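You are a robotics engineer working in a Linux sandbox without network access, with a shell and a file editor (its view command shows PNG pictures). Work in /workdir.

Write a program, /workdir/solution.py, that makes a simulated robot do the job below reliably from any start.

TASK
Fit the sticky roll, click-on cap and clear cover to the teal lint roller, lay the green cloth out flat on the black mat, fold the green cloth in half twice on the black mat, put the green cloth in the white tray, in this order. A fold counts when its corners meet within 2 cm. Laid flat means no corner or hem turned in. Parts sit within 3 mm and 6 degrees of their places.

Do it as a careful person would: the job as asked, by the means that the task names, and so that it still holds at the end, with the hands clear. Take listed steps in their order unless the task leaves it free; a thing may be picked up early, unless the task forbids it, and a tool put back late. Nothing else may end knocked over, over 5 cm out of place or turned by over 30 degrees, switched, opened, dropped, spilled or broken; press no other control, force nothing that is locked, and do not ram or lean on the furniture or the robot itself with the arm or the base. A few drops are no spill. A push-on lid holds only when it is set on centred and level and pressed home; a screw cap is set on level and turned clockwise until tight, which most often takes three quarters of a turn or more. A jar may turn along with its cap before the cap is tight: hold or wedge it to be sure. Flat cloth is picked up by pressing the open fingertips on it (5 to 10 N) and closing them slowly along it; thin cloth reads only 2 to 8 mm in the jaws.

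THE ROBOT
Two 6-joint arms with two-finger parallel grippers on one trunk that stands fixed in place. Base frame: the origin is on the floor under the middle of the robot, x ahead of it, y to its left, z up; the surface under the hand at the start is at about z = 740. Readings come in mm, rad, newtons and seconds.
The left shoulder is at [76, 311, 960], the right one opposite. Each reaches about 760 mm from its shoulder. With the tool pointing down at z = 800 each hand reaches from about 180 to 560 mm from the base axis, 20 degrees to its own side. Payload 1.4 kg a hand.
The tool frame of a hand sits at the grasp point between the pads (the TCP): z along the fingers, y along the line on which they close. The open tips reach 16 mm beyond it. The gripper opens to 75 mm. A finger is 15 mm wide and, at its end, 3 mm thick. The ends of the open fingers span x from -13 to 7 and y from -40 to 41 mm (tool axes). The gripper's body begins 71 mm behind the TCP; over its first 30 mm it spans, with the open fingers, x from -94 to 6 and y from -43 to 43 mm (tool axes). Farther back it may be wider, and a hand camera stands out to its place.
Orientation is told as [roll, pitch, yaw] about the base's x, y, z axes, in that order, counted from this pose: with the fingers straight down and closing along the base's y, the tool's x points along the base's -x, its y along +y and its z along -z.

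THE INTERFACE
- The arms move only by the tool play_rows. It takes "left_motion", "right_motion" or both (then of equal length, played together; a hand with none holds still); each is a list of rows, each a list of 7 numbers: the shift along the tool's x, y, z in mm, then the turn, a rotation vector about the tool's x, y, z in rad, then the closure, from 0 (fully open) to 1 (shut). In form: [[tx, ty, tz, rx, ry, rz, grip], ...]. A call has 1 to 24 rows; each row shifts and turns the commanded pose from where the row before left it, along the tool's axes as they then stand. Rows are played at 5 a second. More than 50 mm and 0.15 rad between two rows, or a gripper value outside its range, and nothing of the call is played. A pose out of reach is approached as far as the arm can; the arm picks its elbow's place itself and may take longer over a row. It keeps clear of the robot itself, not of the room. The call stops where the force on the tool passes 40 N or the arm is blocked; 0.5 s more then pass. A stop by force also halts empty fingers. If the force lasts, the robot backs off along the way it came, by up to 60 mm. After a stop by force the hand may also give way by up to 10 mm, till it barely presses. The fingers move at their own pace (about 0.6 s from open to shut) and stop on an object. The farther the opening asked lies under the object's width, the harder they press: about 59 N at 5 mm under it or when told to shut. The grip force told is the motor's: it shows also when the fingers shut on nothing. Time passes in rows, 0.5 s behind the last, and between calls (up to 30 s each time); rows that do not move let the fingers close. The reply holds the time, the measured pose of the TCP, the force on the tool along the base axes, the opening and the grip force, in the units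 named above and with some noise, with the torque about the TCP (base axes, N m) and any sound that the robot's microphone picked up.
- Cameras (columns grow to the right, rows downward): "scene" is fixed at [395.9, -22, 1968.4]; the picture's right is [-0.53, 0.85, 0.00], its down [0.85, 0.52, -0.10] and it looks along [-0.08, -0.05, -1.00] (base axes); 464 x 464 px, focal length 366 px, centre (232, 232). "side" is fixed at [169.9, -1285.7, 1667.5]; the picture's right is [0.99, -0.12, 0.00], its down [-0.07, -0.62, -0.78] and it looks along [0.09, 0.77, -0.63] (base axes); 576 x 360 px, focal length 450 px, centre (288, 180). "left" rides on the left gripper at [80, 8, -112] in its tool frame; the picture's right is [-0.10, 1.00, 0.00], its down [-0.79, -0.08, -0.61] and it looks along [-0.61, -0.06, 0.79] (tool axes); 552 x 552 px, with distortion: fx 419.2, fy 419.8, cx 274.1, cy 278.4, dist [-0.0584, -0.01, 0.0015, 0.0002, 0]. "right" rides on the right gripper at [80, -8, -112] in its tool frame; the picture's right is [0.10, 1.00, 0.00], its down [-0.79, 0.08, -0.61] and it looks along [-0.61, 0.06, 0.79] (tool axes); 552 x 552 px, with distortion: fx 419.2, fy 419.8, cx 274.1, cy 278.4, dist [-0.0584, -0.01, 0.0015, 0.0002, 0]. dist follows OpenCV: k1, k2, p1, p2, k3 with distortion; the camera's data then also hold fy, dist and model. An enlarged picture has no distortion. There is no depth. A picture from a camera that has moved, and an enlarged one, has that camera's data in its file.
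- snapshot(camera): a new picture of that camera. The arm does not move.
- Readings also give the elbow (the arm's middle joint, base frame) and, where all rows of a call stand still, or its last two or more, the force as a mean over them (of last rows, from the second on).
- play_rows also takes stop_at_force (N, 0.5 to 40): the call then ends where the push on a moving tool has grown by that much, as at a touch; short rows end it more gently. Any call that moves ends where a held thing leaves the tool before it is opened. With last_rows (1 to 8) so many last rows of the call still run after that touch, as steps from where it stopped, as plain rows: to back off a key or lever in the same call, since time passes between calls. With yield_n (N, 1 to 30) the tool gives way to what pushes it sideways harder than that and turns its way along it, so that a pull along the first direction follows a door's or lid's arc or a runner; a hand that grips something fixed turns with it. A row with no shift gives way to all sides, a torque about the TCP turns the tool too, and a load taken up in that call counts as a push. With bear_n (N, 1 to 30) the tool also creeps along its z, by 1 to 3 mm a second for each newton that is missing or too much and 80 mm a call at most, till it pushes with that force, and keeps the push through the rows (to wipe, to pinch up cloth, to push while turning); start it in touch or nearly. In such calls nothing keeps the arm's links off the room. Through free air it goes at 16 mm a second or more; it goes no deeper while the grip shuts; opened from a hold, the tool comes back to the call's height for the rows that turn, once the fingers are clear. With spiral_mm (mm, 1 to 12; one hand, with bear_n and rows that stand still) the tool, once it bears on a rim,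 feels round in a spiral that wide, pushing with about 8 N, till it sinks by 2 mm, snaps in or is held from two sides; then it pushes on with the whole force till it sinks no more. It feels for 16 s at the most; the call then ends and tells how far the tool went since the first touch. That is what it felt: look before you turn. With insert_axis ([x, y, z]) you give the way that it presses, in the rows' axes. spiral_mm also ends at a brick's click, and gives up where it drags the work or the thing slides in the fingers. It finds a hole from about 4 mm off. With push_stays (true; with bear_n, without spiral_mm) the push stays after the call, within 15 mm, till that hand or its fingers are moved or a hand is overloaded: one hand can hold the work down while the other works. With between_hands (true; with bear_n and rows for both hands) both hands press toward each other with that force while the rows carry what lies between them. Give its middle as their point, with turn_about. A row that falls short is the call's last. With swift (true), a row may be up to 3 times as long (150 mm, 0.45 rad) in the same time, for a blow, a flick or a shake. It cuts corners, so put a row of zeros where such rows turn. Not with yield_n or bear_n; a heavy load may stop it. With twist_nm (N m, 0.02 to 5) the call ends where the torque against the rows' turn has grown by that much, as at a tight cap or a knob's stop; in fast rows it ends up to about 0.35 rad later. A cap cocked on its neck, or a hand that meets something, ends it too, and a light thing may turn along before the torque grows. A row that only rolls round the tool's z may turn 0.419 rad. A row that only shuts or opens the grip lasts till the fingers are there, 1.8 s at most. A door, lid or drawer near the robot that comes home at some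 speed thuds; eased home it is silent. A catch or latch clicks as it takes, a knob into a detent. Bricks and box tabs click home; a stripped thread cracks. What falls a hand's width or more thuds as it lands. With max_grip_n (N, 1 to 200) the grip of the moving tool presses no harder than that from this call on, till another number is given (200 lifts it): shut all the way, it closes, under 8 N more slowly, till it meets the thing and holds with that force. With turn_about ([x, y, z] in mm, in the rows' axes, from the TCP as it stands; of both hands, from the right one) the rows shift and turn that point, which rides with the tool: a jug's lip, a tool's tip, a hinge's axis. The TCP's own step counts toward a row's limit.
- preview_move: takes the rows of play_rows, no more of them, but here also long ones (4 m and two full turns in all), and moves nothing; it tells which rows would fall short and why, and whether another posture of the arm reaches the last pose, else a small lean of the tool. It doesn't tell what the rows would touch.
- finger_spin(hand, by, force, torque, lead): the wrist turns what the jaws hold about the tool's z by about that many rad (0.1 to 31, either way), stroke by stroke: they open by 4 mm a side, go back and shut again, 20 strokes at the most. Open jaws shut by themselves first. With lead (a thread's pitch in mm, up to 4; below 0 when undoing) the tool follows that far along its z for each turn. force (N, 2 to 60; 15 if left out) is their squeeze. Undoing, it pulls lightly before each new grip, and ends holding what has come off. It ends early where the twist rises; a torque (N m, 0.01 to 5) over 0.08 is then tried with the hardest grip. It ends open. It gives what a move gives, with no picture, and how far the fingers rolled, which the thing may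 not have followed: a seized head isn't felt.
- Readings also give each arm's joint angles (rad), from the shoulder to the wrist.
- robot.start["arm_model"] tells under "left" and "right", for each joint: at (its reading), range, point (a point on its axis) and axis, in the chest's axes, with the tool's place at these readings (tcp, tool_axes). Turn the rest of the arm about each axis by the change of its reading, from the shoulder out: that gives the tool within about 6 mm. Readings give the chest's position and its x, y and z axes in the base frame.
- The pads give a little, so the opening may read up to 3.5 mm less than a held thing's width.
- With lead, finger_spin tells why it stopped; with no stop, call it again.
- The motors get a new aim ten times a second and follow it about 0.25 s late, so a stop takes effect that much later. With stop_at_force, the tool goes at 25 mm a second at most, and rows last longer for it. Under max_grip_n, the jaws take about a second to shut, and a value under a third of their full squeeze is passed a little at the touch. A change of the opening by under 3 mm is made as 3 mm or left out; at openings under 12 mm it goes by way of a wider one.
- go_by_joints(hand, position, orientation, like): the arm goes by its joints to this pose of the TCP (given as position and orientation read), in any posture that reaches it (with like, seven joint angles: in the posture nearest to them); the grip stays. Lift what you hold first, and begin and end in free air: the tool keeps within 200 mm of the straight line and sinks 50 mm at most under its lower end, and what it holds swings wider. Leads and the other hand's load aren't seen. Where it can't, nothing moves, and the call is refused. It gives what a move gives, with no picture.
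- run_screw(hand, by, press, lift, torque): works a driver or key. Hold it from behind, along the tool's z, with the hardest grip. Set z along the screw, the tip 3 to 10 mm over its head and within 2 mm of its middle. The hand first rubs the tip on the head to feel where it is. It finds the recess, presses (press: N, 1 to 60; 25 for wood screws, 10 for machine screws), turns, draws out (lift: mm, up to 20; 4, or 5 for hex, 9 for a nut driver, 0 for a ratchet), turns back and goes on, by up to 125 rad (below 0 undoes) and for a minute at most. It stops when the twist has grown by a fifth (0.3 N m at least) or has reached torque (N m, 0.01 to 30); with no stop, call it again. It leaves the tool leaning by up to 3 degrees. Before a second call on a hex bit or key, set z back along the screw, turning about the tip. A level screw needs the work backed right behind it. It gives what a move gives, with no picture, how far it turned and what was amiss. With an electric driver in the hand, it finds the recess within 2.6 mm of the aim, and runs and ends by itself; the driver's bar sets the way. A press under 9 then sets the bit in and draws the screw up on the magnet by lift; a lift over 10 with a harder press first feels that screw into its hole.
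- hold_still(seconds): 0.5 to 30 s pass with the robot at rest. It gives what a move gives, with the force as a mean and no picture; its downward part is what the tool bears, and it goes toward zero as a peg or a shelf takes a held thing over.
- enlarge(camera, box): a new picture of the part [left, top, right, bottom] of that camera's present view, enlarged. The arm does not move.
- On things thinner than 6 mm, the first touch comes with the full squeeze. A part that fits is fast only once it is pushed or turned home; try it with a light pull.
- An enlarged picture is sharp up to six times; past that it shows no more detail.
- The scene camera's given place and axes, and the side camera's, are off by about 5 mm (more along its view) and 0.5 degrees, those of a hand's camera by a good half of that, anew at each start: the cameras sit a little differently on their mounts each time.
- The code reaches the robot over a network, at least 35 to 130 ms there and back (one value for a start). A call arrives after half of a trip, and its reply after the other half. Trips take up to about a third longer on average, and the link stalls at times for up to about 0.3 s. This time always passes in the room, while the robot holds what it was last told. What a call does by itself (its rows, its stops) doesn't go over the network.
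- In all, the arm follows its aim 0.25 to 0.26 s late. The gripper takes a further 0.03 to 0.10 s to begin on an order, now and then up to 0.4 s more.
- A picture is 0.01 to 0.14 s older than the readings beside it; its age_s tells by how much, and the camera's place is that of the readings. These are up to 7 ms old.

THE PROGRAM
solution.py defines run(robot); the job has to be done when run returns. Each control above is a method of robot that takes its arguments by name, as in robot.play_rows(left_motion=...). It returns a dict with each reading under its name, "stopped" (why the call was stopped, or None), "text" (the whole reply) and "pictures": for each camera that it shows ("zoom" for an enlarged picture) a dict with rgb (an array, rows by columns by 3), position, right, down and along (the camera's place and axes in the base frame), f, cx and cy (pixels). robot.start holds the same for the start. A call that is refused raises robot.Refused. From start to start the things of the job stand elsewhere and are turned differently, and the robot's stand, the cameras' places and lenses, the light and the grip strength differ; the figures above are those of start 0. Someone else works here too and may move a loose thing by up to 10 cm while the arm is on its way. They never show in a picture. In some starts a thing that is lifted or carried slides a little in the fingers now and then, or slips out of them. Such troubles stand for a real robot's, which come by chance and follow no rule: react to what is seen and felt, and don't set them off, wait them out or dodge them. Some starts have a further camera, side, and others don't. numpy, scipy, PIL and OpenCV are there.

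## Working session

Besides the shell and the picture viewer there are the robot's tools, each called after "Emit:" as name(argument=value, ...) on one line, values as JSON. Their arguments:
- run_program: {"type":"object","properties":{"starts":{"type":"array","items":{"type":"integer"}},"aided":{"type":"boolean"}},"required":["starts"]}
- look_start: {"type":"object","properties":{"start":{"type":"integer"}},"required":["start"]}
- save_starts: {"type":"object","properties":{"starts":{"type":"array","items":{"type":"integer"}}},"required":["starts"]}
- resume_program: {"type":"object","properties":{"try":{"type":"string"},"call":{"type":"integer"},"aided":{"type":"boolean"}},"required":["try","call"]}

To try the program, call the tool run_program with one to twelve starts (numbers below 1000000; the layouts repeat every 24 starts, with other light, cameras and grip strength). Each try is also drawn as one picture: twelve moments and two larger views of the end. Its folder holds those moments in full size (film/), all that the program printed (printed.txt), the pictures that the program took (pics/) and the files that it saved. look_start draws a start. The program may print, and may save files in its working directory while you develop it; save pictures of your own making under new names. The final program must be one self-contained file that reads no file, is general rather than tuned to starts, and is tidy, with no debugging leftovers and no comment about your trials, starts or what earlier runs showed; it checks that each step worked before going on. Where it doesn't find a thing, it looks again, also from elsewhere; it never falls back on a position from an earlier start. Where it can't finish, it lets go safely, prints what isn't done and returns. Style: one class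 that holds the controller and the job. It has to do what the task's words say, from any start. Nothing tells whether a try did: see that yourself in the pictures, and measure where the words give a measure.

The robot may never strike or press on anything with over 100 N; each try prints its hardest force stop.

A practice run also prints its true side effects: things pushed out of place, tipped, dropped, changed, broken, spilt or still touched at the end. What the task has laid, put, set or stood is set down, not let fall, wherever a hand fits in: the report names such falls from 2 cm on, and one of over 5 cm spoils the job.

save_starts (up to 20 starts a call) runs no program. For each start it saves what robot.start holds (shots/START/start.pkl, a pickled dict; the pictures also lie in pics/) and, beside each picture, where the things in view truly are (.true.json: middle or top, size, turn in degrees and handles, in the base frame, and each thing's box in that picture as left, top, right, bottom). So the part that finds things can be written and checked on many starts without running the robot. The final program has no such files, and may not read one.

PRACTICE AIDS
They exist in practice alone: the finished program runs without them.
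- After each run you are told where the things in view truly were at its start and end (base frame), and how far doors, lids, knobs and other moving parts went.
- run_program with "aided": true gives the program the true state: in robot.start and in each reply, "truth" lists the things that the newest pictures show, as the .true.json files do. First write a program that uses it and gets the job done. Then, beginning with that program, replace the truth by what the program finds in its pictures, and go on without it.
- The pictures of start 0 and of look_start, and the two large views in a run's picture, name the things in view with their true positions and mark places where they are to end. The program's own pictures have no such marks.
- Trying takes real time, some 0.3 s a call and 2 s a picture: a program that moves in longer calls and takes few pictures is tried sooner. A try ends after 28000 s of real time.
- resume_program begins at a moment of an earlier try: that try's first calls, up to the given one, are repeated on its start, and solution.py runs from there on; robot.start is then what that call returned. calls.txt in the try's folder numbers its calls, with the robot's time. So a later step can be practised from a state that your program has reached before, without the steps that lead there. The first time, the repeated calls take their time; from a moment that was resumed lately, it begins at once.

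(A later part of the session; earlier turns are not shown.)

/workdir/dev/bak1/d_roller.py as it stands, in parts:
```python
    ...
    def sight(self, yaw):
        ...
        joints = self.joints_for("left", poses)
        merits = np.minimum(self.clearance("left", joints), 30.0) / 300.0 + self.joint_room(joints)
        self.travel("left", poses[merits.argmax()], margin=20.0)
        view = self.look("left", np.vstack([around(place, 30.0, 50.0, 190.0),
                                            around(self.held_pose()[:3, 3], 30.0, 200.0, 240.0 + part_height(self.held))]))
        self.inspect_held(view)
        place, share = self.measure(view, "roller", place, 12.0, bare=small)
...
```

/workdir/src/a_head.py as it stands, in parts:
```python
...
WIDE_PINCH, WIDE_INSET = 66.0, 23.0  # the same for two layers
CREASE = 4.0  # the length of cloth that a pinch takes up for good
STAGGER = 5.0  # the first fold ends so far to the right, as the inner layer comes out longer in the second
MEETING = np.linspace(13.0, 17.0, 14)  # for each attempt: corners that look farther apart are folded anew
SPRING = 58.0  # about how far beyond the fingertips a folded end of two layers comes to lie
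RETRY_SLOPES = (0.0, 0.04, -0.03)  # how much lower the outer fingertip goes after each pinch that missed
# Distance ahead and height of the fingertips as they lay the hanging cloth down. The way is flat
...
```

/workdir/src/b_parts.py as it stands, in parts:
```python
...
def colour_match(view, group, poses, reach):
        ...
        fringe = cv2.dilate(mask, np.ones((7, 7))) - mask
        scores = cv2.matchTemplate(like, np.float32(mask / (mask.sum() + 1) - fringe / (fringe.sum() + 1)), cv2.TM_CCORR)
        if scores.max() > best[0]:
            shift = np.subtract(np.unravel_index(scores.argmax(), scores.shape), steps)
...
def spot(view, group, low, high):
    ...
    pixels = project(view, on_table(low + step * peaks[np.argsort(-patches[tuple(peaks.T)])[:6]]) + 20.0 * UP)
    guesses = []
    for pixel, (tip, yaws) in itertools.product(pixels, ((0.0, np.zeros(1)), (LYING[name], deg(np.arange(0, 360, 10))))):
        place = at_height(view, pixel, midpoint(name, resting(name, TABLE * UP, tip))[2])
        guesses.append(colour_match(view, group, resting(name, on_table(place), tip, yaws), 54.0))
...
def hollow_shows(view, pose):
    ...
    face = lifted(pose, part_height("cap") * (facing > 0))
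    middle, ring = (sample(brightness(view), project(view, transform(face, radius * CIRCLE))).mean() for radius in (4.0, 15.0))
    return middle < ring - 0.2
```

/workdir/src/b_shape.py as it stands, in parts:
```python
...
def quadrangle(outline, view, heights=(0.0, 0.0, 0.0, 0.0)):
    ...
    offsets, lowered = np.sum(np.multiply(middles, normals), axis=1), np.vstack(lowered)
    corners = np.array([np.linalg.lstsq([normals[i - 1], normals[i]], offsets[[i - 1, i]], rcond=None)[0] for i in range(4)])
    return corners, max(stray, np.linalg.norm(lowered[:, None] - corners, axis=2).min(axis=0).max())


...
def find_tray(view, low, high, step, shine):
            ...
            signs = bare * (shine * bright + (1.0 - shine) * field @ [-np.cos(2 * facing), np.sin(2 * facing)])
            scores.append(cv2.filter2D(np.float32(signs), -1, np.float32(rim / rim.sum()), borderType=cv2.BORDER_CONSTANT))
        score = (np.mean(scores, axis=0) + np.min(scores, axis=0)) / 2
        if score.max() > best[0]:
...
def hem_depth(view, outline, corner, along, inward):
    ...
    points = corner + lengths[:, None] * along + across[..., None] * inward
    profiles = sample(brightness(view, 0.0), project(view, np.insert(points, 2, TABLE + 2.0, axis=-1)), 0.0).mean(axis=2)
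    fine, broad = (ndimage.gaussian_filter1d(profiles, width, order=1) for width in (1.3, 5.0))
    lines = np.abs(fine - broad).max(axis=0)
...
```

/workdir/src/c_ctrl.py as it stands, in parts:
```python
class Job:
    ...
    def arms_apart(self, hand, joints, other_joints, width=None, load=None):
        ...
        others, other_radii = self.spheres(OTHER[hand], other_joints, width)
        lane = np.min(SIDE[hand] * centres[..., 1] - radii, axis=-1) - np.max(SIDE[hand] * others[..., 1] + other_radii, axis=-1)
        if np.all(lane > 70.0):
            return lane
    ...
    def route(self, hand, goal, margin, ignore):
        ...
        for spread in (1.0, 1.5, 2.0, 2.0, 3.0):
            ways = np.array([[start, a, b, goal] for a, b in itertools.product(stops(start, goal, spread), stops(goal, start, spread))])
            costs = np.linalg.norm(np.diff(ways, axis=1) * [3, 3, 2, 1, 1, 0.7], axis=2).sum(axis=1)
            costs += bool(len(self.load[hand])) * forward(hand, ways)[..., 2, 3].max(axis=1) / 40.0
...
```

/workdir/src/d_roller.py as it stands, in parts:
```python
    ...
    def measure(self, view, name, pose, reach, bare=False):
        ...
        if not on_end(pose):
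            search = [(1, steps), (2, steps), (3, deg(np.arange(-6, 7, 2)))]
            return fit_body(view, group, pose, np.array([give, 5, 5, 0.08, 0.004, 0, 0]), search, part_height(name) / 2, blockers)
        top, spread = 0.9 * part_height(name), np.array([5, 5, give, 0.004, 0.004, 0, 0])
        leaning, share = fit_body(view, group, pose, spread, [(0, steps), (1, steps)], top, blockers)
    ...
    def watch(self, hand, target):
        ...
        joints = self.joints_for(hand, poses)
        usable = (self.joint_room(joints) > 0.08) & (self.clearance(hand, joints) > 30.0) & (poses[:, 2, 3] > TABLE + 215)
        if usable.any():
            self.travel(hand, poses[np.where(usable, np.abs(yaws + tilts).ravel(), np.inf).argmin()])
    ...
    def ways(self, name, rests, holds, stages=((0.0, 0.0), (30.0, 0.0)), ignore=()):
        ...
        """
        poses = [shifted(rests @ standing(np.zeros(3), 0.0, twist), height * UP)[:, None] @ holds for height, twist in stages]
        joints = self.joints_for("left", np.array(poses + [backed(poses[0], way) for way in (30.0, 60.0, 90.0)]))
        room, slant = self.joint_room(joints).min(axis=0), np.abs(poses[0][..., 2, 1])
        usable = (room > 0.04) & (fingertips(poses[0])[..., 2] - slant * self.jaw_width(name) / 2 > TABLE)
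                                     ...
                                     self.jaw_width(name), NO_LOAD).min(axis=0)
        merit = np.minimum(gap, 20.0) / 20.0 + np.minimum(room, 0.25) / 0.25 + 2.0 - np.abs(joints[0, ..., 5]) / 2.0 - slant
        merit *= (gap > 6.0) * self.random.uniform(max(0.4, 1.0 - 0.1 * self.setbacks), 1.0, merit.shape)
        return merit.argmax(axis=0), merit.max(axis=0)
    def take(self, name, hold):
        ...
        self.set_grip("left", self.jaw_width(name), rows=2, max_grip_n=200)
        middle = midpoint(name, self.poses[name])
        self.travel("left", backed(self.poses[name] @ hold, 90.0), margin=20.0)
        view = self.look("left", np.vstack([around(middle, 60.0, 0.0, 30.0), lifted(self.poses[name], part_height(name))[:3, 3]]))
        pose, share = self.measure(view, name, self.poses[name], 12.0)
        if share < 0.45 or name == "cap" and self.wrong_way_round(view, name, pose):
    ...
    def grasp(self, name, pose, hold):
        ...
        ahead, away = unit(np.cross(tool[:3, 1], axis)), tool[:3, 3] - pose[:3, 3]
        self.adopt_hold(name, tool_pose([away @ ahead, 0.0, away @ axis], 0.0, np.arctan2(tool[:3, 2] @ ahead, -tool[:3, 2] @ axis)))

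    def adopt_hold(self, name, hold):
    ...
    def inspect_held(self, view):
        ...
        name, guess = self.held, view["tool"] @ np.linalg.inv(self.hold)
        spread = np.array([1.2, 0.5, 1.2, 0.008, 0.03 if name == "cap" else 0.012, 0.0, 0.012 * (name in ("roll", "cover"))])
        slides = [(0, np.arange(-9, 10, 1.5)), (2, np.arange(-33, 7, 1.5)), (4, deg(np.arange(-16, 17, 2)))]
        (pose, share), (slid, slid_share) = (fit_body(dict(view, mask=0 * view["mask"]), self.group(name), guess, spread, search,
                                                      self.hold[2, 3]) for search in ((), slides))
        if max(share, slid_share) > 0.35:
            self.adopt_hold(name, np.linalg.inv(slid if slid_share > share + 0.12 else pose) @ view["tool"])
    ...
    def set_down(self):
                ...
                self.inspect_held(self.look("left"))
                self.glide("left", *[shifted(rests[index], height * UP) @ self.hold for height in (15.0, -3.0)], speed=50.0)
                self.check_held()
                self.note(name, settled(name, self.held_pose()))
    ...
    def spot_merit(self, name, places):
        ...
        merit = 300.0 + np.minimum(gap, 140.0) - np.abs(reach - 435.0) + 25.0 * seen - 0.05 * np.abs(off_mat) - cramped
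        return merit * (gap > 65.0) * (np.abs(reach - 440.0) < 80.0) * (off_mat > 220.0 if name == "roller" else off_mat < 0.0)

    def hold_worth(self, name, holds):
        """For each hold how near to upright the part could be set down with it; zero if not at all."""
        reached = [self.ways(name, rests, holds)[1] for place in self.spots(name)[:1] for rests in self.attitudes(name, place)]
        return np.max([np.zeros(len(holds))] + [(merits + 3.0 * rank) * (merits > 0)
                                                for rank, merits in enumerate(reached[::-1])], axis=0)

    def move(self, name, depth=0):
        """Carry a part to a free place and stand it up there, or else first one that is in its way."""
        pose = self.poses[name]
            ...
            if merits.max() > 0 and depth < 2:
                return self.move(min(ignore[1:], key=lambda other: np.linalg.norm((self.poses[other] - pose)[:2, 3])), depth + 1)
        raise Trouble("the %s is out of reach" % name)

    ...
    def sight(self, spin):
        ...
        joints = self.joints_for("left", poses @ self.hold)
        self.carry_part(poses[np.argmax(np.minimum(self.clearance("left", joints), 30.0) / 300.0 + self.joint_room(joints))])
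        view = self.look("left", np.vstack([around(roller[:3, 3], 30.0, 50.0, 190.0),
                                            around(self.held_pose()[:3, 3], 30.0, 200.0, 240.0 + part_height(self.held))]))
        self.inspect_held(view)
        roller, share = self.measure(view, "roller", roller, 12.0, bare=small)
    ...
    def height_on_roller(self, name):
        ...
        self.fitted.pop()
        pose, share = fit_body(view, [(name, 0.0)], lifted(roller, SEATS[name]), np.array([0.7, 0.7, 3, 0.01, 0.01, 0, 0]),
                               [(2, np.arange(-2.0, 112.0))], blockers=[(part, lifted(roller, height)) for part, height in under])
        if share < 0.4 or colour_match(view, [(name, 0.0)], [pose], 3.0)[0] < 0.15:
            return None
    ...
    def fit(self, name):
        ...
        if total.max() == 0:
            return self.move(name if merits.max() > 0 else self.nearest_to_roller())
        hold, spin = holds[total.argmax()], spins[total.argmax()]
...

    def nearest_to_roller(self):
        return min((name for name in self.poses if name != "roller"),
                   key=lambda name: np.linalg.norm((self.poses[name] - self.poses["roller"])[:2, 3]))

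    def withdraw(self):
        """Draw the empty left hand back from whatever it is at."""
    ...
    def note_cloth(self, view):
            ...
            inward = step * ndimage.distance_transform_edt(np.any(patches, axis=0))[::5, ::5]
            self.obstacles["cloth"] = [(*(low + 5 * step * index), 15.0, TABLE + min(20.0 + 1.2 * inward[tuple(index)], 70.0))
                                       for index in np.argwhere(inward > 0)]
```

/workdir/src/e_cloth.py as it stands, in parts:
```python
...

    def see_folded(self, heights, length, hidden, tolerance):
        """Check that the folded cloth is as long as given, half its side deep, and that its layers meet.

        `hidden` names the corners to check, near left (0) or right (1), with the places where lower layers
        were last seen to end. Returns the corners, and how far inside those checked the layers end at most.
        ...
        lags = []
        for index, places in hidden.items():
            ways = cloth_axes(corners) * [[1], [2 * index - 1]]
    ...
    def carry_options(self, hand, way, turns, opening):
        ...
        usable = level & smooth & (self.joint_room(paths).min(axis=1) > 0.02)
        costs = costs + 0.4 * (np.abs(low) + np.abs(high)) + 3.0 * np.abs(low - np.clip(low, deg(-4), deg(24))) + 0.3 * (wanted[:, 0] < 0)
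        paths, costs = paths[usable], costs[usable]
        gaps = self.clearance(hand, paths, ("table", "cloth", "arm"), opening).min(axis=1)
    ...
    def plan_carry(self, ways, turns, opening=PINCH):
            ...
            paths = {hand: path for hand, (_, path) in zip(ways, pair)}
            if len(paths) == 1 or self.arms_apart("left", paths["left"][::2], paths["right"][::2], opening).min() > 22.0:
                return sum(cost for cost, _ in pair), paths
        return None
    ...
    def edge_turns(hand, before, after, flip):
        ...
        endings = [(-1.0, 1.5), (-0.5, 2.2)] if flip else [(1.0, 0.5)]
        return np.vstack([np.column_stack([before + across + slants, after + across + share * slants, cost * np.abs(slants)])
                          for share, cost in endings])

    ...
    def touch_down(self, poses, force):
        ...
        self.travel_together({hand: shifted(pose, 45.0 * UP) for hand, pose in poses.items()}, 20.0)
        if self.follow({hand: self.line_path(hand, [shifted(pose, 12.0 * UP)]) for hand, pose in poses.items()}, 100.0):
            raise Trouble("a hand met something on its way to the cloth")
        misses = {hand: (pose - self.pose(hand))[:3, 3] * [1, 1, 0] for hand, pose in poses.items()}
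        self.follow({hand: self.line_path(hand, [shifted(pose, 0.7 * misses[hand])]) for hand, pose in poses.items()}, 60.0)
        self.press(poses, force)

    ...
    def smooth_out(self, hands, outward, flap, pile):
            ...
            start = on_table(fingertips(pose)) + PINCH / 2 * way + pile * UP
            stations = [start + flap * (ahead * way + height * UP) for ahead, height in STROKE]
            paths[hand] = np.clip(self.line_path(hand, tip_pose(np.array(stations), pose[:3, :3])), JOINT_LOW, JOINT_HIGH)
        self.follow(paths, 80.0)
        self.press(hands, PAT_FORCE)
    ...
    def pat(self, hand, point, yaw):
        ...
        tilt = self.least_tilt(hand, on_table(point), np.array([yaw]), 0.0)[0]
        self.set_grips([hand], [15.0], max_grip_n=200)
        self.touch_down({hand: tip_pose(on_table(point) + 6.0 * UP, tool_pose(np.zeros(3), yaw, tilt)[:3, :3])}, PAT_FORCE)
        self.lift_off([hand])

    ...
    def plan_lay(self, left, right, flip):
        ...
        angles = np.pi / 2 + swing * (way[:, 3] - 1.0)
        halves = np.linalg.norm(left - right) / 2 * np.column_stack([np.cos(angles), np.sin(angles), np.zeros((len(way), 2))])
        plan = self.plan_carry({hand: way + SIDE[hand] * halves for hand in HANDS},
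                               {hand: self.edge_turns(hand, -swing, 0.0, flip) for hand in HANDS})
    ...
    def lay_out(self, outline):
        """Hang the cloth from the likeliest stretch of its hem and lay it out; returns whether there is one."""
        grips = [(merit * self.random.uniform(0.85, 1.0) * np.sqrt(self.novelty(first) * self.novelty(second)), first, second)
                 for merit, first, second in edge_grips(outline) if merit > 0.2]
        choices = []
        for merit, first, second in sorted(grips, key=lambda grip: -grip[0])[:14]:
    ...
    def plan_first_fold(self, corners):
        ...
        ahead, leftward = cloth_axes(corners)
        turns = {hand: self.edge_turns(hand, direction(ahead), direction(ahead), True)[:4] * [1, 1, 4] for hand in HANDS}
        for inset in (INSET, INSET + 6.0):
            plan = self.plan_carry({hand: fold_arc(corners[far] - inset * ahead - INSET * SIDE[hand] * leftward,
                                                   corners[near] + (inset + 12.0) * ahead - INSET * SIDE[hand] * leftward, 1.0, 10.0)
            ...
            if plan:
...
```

```bash
cd /workdir; cp -r src dev/bak4; cat > dev/ed.py <<'P'
def edit(p,*pairs):
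    p='/workdir/src/'+p; s=open(p).read()
    for a,b in zip(pairs[::2],pairs[1::2]):
        assert s.count(a)==1,(p,s.count(a),a); s=s.replace(a,b)
    open(p,'w').write(s)
P
python3 - <<'P'
exec(open('dev/ed.py').read())
edit('b_parts.py',
"""        scores = cv2.matchTemplate(like, np.float32(mask / (mask.sum() + 1) - fringe / (fringe.sum() + 1)), cv2.TM_CCORR)
""","""        template = np.float32(mask / (mask.sum() + 1) - fringe / (fringe.sum() + 1))
        scores = cv2.matchTemplate(like, template, cv2.TM_CCORR)
""",
"""    guesses = []
    for pixel, (tip, yaws) in itertools.product(pixels, ((0.0, np.zeros(1)), (LYING[name], deg(np.arange(0, 360, 10))))):
""","""    attitudes, guesses = [(0.0, np.zeros(1)), (LYING[name], deg(np.arange(0, 360, 10)))], []
    for pixel, (tip, yaws) in itertools.product(pixels, attitudes):
""",
"""    middle, ring = (sample(brightness(view), project(view, transform(face, radius * CIRCLE))).mean() for radius in (4.0, 15.0))
""","""    middle, ring = (sample(brightness(view), project(view, transform(face, radius * CIRCLE))).mean()
                    for radius in (4.0, 15.0))
""")
edit('b_shape.py',
"""offsets[[i - 1, i]], rcond=None)[0] for i in range(4)])
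""","""offsets[[i - 1, i]], rcond=None)[0]
                        for i in range(4)])
""",
"""            scores.append(cv2.filter2D(np.float32(signs), -1, np.float32(rim / rim.sum()), borderType=cv2.BORDER_CONSTANT))
""","""            template = np.float32(rim / rim.sum())
            scores.append(cv2.filter2D(np.float32(signs), -1, template, borderType=cv2.BORDER_CONSTANT))
""",
"""    profiles = sample(brightness(view, 0.0), project(view, np.insert(points, 2, TABLE + 2.0, axis=-1)), 0.0).mean(axis=2)
""","""    profiles = sample(brightness(view, 0.0), project(view, on_table(points) + 2.0 * UP), 0.0).mean(axis=2)
""")
edit('c_ctrl.py',
"""        lane = np.min(SIDE[hand] * centres[..., 1] - radii, axis=-1) - np.max(SIDE[hand] * others[..., 1] + other_radii, axis=-1)
""","""        lane = (np.min(SIDE[hand] * centres[..., 1] - radii, axis=-1)
                - np.max(SIDE[hand] * others[..., 1] + other_radii, axis=-1))
""",
"""            ways = np.array([[start, a, b, goal] for a, b in itertools.product(stops(start, goal, spread), stops(goal, start, spread))])
""","""            pairs = itertools.product(stops(start, goal, spread), stops(goal, start, spread))
            ways = np.array([[start, *pair, goal] for pair in pairs])
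""")
edit('d_roller.py',
"""            search = [(1, steps), (2, steps), (3, deg(np.arange(-6, 7, 2)))]
            return fit_body(view, group, pose, np.array([give, 5, 5, 0.08, 0.004, 0, 0]), search, part_height(name) / 2, blockers)
""","""            spread = np.array([give, 5, 5, 0.08, 0.004, 0, 0])
            search = [(1, steps), (2, steps), (3, deg(np.arange(-6, 7, 2)))]
            return fit_body(view, group, pose, spread, search, part_height(name) / 2, blockers)
""",
"""        usable = (self.joint_room(joints) > 0.08) & (self.clearance(hand, joints) > 30.0) & (poses[:, 2, 3] > TABLE + 215)
""","""        high = poses[:, 2, 3] > TABLE + 215.0
        usable = high & (self.joint_room(joints) > 0.08) & (self.clearance(hand, joints) > 30.0)
""",
"""[:, None] @ holds for height, twist in stages]
""","""[:, None] @ holds
                 for height, twist in stages]
""",
"""        merit = np.minimum(gap, 20.0) / 20.0 + np.minimum(room, 0.25) / 0.25 + 2.0 - np.abs(joints[0, ..., 5]) / 2.0 - slant
""","""        roll = np.abs(joints[0, ..., 5])
        merit = np.minimum(gap, 20.0) / 20.0 + np.minimum(room, 0.25) / 0.25 + 2.0 - roll / 2.0 - slant
""",
"""        middle = midpoint(name, self.poses[name])
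        self.travel("left", backed(self.poses[name] @ hold, 90.0), margin=20.0)
        view = self.look("left", np.vstack([around(middle, 60.0, 0.0, 30.0), lifted(self.poses[name], part_height(name))[:3, 3]]))
""","""        middle, top = midpoint(name, self.poses[name]), lifted(self.poses[name], part_height(name))[:3, 3]
        self.travel("left", backed(self.poses[name] @ hold, 90.0), margin=20.0)
        view = self.look("left", np.vstack([around(middle, 60.0, 0.0, 30.0), top]))
""",
"""        self.adopt_hold(name, tool_pose([away @ ahead, 0.0, away @ axis], 0.0, np.arctan2(tool[:3, 2] @ ahead, -tool[:3, 2] @ axis)))
""","""        tilt = np.arctan2(tool[:3, 2] @ ahead, -tool[:3, 2] @ axis)
        self.adopt_hold(name, tool_pose([away @ ahead, 0.0, away @ axis], 0.0, tilt))
""",
"""        spread = np.array([1.2, 0.5, 1.2, 0.008, 0.03 if name == "cap" else 0.012, 0.0, 0.012 * (name in ("roll", "cover"))])
""","""        tipping, squeeze = 0.03 if name == "cap" else 0.012, 0.012 if name in ("roll", "cover") else 0.0
        spread, view = np.array([1.2, 0.5, 1.2, 0.008, tipping, 0.0, squeeze]), dict(view, mask=0 * view["mask"])
""",
"""        (pose, share), (slid, slid_share) = (fit_body(dict(view, mask=0 * view["mask"]), self.group(name), guess, spread, search,
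                                                      self.hold[2, 3]) for search in ((), slides))
""","""        pose, share = fit_body(view, self.group(name), guess, spread, (), self.hold[2, 3])
        slid, slid_share = fit_body(view, self.group(name), guess, spread, slides, self.hold[2, 3])
""",
"""                self.glide("left", *[shifted(rests[index], height * UP) @ self.hold for height in (15.0, -3.0)], speed=50.0)
""","""                self.glide("left", *shifted(rests[index], np.outer([15.0, -3.0], UP)) @ self.hold, speed=50.0)
""",
"""        return merit * (gap > 65.0) * (np.abs(reach - 440.0) < 80.0) * (off_mat > 220.0 if name == "roller" else off_mat < 0.0)
""","""        allowed = off_mat > 220.0 if name == "roller" else off_mat < 0.0
        return merit * allowed * (gap > 65.0) * (np.abs(reach - 440.0) < 80.0)
""",
"""[1] for place in self.spots(name)[:1] for rests in self.attitudes(name, place)]
""","""[1]
                   for place in self.spots(name)[:1] for rests in self.attitudes(name, place)]
""",
"""                return self.move(min(ignore[1:], key=lambda other: np.linalg.norm((self.poses[other] - pose)[:2, 3])), depth + 1)
""","""                return self.move(self.nearest(name, ignore[1:]), depth + 1)
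""",
"""    def move(self, name, depth=0):
""","""    def nearest(self, name, others):
        \"\"\"Of some other parts that which rests nearest to a part.\"\"\"
        return min((other for other in others if other != name),
                   key=lambda other: np.linalg.norm((self.poses[other] - self.poses[name])[:2, 3]))

    def move(self, name, depth=0):
""",
"""    def nearest_to_roller(self):
        return min((name for name in self.poses if name != "roller"),
                   key=lambda name: np.linalg.norm((self.poses[name] - self.poses["roller"])[:2, 3]))

""","",
"self.nearest_to_roller()","self.nearest(\"roller\", self.poses)",
"""        self.carry_part(poses[np.argmax(np.minimum(self.clearance("left", joints), 30.0) / 300.0 + self.joint_room(joints))])
        view = self.look("left", np.vstack([around(roller[:3, 3], 30.0, 50.0, 190.0),
                                            around(self.held_pose()[:3, 3], 30.0, 200.0, 240.0 + part_height(self.held))]))
""","""        merits = np.minimum(self.clearance("left", joints), 30.0) / 300.0 + self.joint_room(joints)
        self.carry_part(poses[merits.argmax()])
        about_part = around(self.held_pose()[:3, 3], 30.0, 200.0, 240.0 + part_height(self.held))
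        view = self.look("left", np.vstack([around(roller[:3, 3], 30.0, 50.0, 190.0), about_part]))
""",
"""        pose, share = fit_body(view, [(name, 0.0)], lifted(roller, SEATS[name]), np.array([0.7, 0.7, 3, 0.01, 0.01, 0, 0]),
                               [(2, np.arange(-2.0, 112.0))], blockers=[(part, lifted(roller, height)) for part, height in under])
""","""        spread, search = np.array([0.7, 0.7, 3, 0.01, 0.01, 0, 0]), [(2, np.arange(-2.0, 112.0))]
        pose, share = fit_body(view, [(name, 0.0)], lifted(roller, SEATS[name]), spread, search,
                               blockers=[(part, lifted(roller, height)) for part, height in under])
""",
"""            self.obstacles["cloth"] = [(*(low + 5 * step * index), 15.0, TABLE + min(20.0 + 1.2 * inward[tuple(index)], 70.0))
""","""            tops = TABLE + np.minimum(20.0 + 1.2 * inward, 70.0)
            self.obstacles["cloth"] = [(*(low + 5 * step * index), 15.0, tops[tuple(index)])
""")
edit('e_cloth.py',
"""        costs = costs + 0.4 * (np.abs(low) + np.abs(high)) + 3.0 * np.abs(low - np.clip(low, deg(-4), deg(24))) + 0.3 * (wanted[:, 0] < 0)
""","""        awkward = 3.0 * np.abs(low - np.clip(low, deg(-4), deg(24))) + 0.3 * (wanted[:, 0] < 0)
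        costs = costs + 0.4 * (np.abs(low) + np.abs(high)) + awkward
""",
"""            if len(paths) == 1 or self.arms_apart("left", paths["left"][::2], paths["right"][::2], opening).min() > 22.0:
""","""            if len(paths) == 1 or self.arms_apart("left", *(paths[hand][::2] for hand in HANDS), opening).min() > 22.0:
""",
"""        return np.vstack([np.column_stack([before + across + slants, after + across + share * slants, cost * np.abs(slants)])
""","""        first, last = before + across, after + across
        return np.vstack([np.column_stack([first + slants, last + share * slants, cost * np.abs(slants)])
""",
"""        if self.follow({hand: self.line_path(hand, [shifted(pose, 12.0 * UP)]) for hand, pose in poses.items()}, 100.0):
            raise Trouble("a hand met something on its way to the cloth")
        misses = {hand: (pose - self.pose(hand))[:3, 3] * [1, 1, 0] for hand, pose in poses.items()}
        self.follow({hand: self.line_path(hand, [shifted(pose, 0.7 * misses[hand])]) for hand, pose in poses.items()}, 60.0)
""","""        if self.follow({hand: self.line_path(hand, [shifted(pose, 12.0 * UP)]) for hand, pose in poses.items()}, 100.0):
            raise Trouble("a hand met something on its way to the cloth")
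        ends = {hand: shifted(pose, (pose - self.pose(hand))[:3, 3] * [0.7, 0.7, 0.0]) for hand, pose in poses.items()}
        self.follow({hand: self.line_path(hand, [end]) for hand, end in ends.items()}, 60.0)
""",
"""            stations = [start + flap * (ahead * way + height * UP) for ahead, height in STROKE]
            paths[hand] = np.clip(self.line_path(hand, tip_pose(np.array(stations), pose[:3, :3])), JOINT_LOW, JOINT_HIGH)
""","""            stations = np.array([start + flap * (ahead * way + height * UP) for ahead, height in STROKE])
            paths[hand] = np.clip(self.line_path(hand, tip_pose(stations, pose[:3, :3])), JOINT_LOW, JOINT_HIGH)
""",
"""        self.set_grips([hand], [15.0], max_grip_n=200)
        self.touch_down({hand: tip_pose(on_table(point) + 6.0 * UP, tool_pose(np.zeros(3), yaw, tilt)[:3, :3])}, PAT_FORCE)
""","""        pose = tip_pose(on_table(point) + 6.0 * UP, tool_pose(np.zeros(3), yaw, tilt)[:3, :3])
        self.set_grips([hand], [15.0], max_grip_n=200)
        self.touch_down({hand: pose}, PAT_FORCE)
""",
"""        halves = np.linalg.norm(left - right) / 2 * np.column_stack([np.cos(angles), np.sin(angles), np.zeros((len(way), 2))])
""","""        leftward = np.column_stack([np.cos(angles), np.sin(angles), np.zeros((len(way), 2))])
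        halves = np.linalg.norm(left - right) / 2 * leftward
""",
"""        grips = [(merit * self.random.uniform(0.85, 1.0) * np.sqrt(self.novelty(first) * self.novelty(second)), first, second)
                 for merit, first, second in edge_grips(outline) if merit > 0.2]
""","""        grips = [(merit * self.random.uniform(0.85, 1.0) * np.sqrt(self.novelty(first) * self.novelty(second)),
                  first, second) for merit, first, second in edge_grips(outline) if merit > 0.2]
""",
"""        turns = {hand: self.edge_turns(hand, direction(ahead), direction(ahead), True)[:4] * [1, 1, 4] for hand in HANDS}
        for inset in (INSET, INSET + 6.0):
            plan = self.plan_carry({hand: fold_arc(corners[far] - inset * ahead - INSET * SIDE[hand] * leftward,
                                                   corners[near] + (inset + 12.0) * ahead - INSET * SIDE[hand] * leftward, 1.0, 10.0)
                                    for hand, near, far in (("left", 0, 3), ("right", 1, 2))}, turns)
""","""        yaw, inner = direction(ahead), corners - INSET * np.outer([1, -1, -1, 1], leftward)
        turns = {hand: self.edge_turns(hand, yaw, yaw, True)[:4] * [1, 1, 4] for hand in HANDS}
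        for inset in (INSET, INSET + 6.0):
            ways = {hand: fold_arc(inner[far] - inset * ahead, inner[near] + (inset + 12.0) * ahead, 1.0, 10.0)
                    for hand, near, far in (("left", 0, 3), ("right", 1, 2))}
            plan = self.plan_carry(ways, turns)
""",
"""        self.carry({hand: self.nudged(hand, path, np.outer(shares, shifts[hand])) for hand, path in paths.items()}, 4, 5, 100.0)
        for hand in paths:
            self.settle(hand, shifted(self.pose(hand), np.append(targets[hand] - fingertips(self.pose(hand))[:2], 0.0)), 2.0)
""","""        paths = {hand: self.nudged(hand, path, np.outer(shares, shifts[hand])) for hand, path in paths.items()}
        self.carry(paths, 4, 5, 100.0)
        for hand in paths:
            pose = self.pose(hand)
            self.settle(hand, shifted(pose, np.append(targets[hand] - fingertips(pose)[:2], 0.0)), 2.0)
""",
"""- corners[far]) for hand, far in zip(HANDS, (3, 2))])
""","""- corners[far])
                         for hand, far in zip(HANDS, (3, 2))])
""",
"""        flap = SPRING + (drag - 13.0) + 0.7 * (held[1] + 39.0)
        self.land(plan[1], {"right": lower + [held[0] + 3.5 + (lags[1][0] - lags[0][0]) / 2, flap] @ axes})
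""","""        flap = SPRING + (drag - USUAL_DRAG) + 0.7 * (held[1] + USUAL_HOLD)
        self.land(plan[1], {"right": lower + [held[0] + SETBACK + (lags[1][0] - lags[0][0]) / 2, flap] @ axes})
""".replace("SETBACK","RECESS"),
"""        return self.see_folded((4.0, 5.0, 16.0, 16.0), CLOTH_SIDE / 2, {1: [lower, lower + lags[1] @ axes]}, tolerance)[0]
""","""        hidden = {1: [lower, lower + lags[1] @ axes]}
        return self.see_folded((4.0, 5.0, 16.0, 16.0), CLOTH_SIDE / 2, hidden, tolerance)[0]
""".replace("hidden","beneath"),
"""        way = np.array([[*start, 2, 0], [*start, 25, 0], [*(start + 0.5 * hanging * inward), 0.6 * hanging, 0],
                        [*(start + 0.7 * hanging * inward), hanging + 50, 0], [*(end + 0.95 * hanging * back), hanging + 50, 1],
                        [*(end + 0.9 * hanging * back), hanging + 5, 1], [*(end + 0.6 * hanging * back), 0.75 * hanging, 1],
                        [*(end + 15.0 * back), 40, 1], [*end, TRAY_FLOOR + 10.0, 1]]) + [0, 0, TABLE, 0]
""","""        lifting = ((0.0, 2.0), (0.0, 25.0), (0.5 * hanging, 0.6 * hanging), (0.7 * hanging, hanging + 50.0))
        lowering = ((0.95 * hanging, hanging + 50.0), (0.9 * hanging, hanging + 5.0), (0.6 * hanging, 0.75 * hanging),
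                    (15.0, 40.0), (0.0, TRAY_FLOOR + 10.0))
        way = np.array([[*(start + distance * inward), TABLE + height, 0.0] for distance, height in lifting]
                       + [[*(end + distance * back), TABLE + height, 1.0] for distance, height in lowering])
""",
"""    def see_folded(self, heights, length, hidden, tolerance):""","""    def see_folded(self, heights, length, beneath, tolerance):""",
"""        `hidden` names the corners""","""        `beneath` names the corners""",
"in hidden.items():","in beneath.items():",
"""        depth, inward = 25.5, unit(np.sum(cloth_axes(corners), axis=0))
        diagonal = np.linalg.norm(corners[3] - corners[1])
        start, hanging, yaw = corners[1] + depth * inward, diagonal - depth, self.tray[2] + np.pi / 4
""","""        inward, diagonal = unit(np.sum(cloth_axes(corners), axis=0)), np.linalg.norm(corners[3] - corners[1])
        start, hanging, yaw = corners[1] + CORNER_INSET * inward, diagonal - CORNER_INSET, self.tray[2] + np.pi / 4
""",
"(diagonal / 2 - depth + 2.0)","(diagonal / 2 - CORNER_INSET + 2.0)")
edit('a_head.py',
"""CREASE = 4.0""","""CORNER_INSET = 25.5  # along the diagonal; any deeper, and the open fingers step on the folded cloth
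CREASE = 4.0""",
"""SPRING = 58.0  # about how far beyond the fingertips a folded end of two layers comes to lie
""","""RECESS = 3.5  # the second fold ends so far ahead, so that the bottom layer shows and can be swept up
SPRING = 58.0  # about how far beyond the fingertips a folded end of two layers comes to lie,
USUAL_DRAG, USUAL_HOLD = 13.0, 39.0  # if their pinch drags the cloth so far and ends so far inside their edge
""")
P
./build.sh; awk 'length>120 {print FILENAME":"FNR": "$0}' src/*.py; sed -n 1,40p dev/ksim.py
```

```text
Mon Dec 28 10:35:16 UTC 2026
# planning-only simulation of the assembly with fallen parts
import sys; sys.path.insert(0,'/workdir/dev')
from off import *
import builtins
import off
class Sim(Job):
    def play(s,aims,grips=None,**o):
        for h,p in aims.items():
            s.aim[h]=np.array(p[-1])
            if grips and h in grips: s.grip[h]=float(np.broadcast_to(grips[h],len(p))[-1])
        s.rows+=len(p)
    def true_joints(s,h): return s.goal[h]
    def settle(s,*a): pass
    def wrong_way_round(s,*a): return False
    def width(s,h):
        if h=='left' and s.grip[h]>.99: return s.grip_on(s.want)[0]-1
        return (1-s.grip[h])*75
    def look(s,c,p=None): return dict(camera=c)
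    def note_cloth(s,v):
        s.n=getattr(s,"n",0)+1
        if s.n>10: raise KeyboardInterrupt
    def inspect_held(s,v): pass
    def measure(s,v,n,p,*a,**k): return s.T[n],1.0
    def find(s,v,n,*a):
        if n=="roll" and s.T[n][:3,2]@(arm_base("left")-midpoint(n,s.T[n]))<0: s.T[n]=settled(n,turned_over(n,s.T[n]))
        s.note(n,s.T[n]); return True
    def grasp(s,n,p,h):
        s.want=n; s.acts.append(f'take {n} {np.degrees(np.arctan2(np.hypot(*h[:2,2]),-h[2,2])):.0f}'); Job.grasp(s,n,p,h)
        e=np.abs(s.held_pose()[:3,2:]-p[:3,2:]).max(); assert e<.1,('hold',e)
    def let_go(s):
        if s.held:
            s.T[s.held]=settled(s.held,s.held_pose()); s.acts.append(f'put {np.degrees(np.arccos(np.clip(s.held_pose()[2,2],-1,1))):.0f}')
        Job.let_go(s)
    def press_home(s): s.acts.append('FIT'); s.held=None; Job.let_go(s); return True
    def height_on_roller(s,n): return 0.0
    def route(s,h,g,m,i):
        t=time.time(); p=Job.route(s,h,g,m,i); s.tmax=max(s.tmax,time.time()-t)
        if s.held: z=forward(h,p)[:,2,3]; s.over=max(s.over,z.max()-max(z[0],z[-1]))
        return p
def make(f,s):
```

```bash
cd /workdir && wc -l solution.py && python3 dev/ksim.py plain 2>&1 | tail -20
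```

```text
2269 solution.py
OK   2 | take roller 30, put 0, take roll 25, FIT, take cap 40, FIT, take cover 30, FIT | [] rows 360 cpu 1 route 0.2 over 53
OK   3 | take roller 30, put 0, take roll 35, FIT, take cap 25, FIT, take cover 30, FIT | [] rows 368 cpu 0 route 0.1 over 25
OK   4 | take roller 30, put 0, take roll 25, FIT, take cap 30, FIT, take cover 50, FIT | [] rows 376 cpu 1 route 0.4 over 13
OK   5 | take roller 30, put 0, take roll 30, FIT, take cap 25, FIT, take cover 30, FIT | [] rows 361 cpu 1 route 0.1 over 3
OK   6 | take roller 30, put 0, take roll 30, FIT, take cap 25, FIT, take cover 30, FIT | [] rows 349 cpu 1 route 0.3 over 61
OK   7 | take roller 30, put 0, take roll 45, FIT, take cap 25, FIT, take cover 30, FIT | [] rows 379 cpu 1 route 0.3 over 35
OK   8 | take roll 35, FIT, take cap 35, FIT, take cover 35, FIT | [] rows 274 cpu 0 route 0.1 over 0
OK   9 | take roller 45, put 0, take roll 25, FIT, take cap 40, FIT, take cover 30, FIT | [] rows 363 cpu 0 route 0.0 over 13
OK   10 | take roller 55, put 0, take roll 25, FIT, take cap 25, FIT, take cover 30, FIT | [] rows 360 cpu 0 route 0.1 over 14
OK   11 | take roller 30, put 0, take roll 25, FIT, take cap 35, FIT, take cover 35, FIT | [] rows 369 cpu 0 route 0.1 over 0
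OK   12 | take roller 40, put 0, take roll 25, FIT, take cap 25, FIT, take cover 30, FIT | [] rows 362 cpu 1 route 0.4 over 44
OK   13 | take roller 30, put 0, take roll 25, FIT, take cap 25, FIT, take cover 30, FIT | [] rows 355 cpu 1 route 0.3 over 67
OK   14 | take roll 70, put 0, take roll 30, FIT, take cap 25, FIT, take cover 35, FIT | [] rows 399 cpu 1 route 0.2 over 114
OK   15 | take roller 65, put 0, take roll 25, FIT, take cap 35, FIT, take cover 30, FIT | [] rows 379 cpu 1 route 0.1 over 20
OK   16 | take roller 30, put 0, take roll 35, FIT, take cap 20, FIT, take cover 35, FIT | [] rows 370 cpu 1 route 0.1 over 4
OK   18 | take roller 45, put 0, take roll 25, FIT, take cap 25, FIT, take cover 30, FIT | [] rows 358 cpu 0 route 0.3 over 56
OK   19 | take roller 30, put 0, take roll 25, FIT, take cap 25, FIT, take cover 40, FIT | [] rows 366 cpu 0 route 0.1 over 5
OK   20 | take roller 30, put 0, take roll 25, FIT, take cap 35, FIT, take cover 45, FIT | [] rows 378 cpu 0 route 0.1 over 16
OK   21 | take roller 30, put 0, take cover 30, put 0, take roll 45, FIT, take cap 20, FIT, take cover 30, FIT | [] rows 481 cpu 1 route 0.2 over 7
OK   23 | take roller 30, put 0, take roll 25, FIT, take cap 25, FIT, take cover 60, put 0, take cover 30, FIT | [] rows 460 cpu 1 route 0.2 over 48
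```

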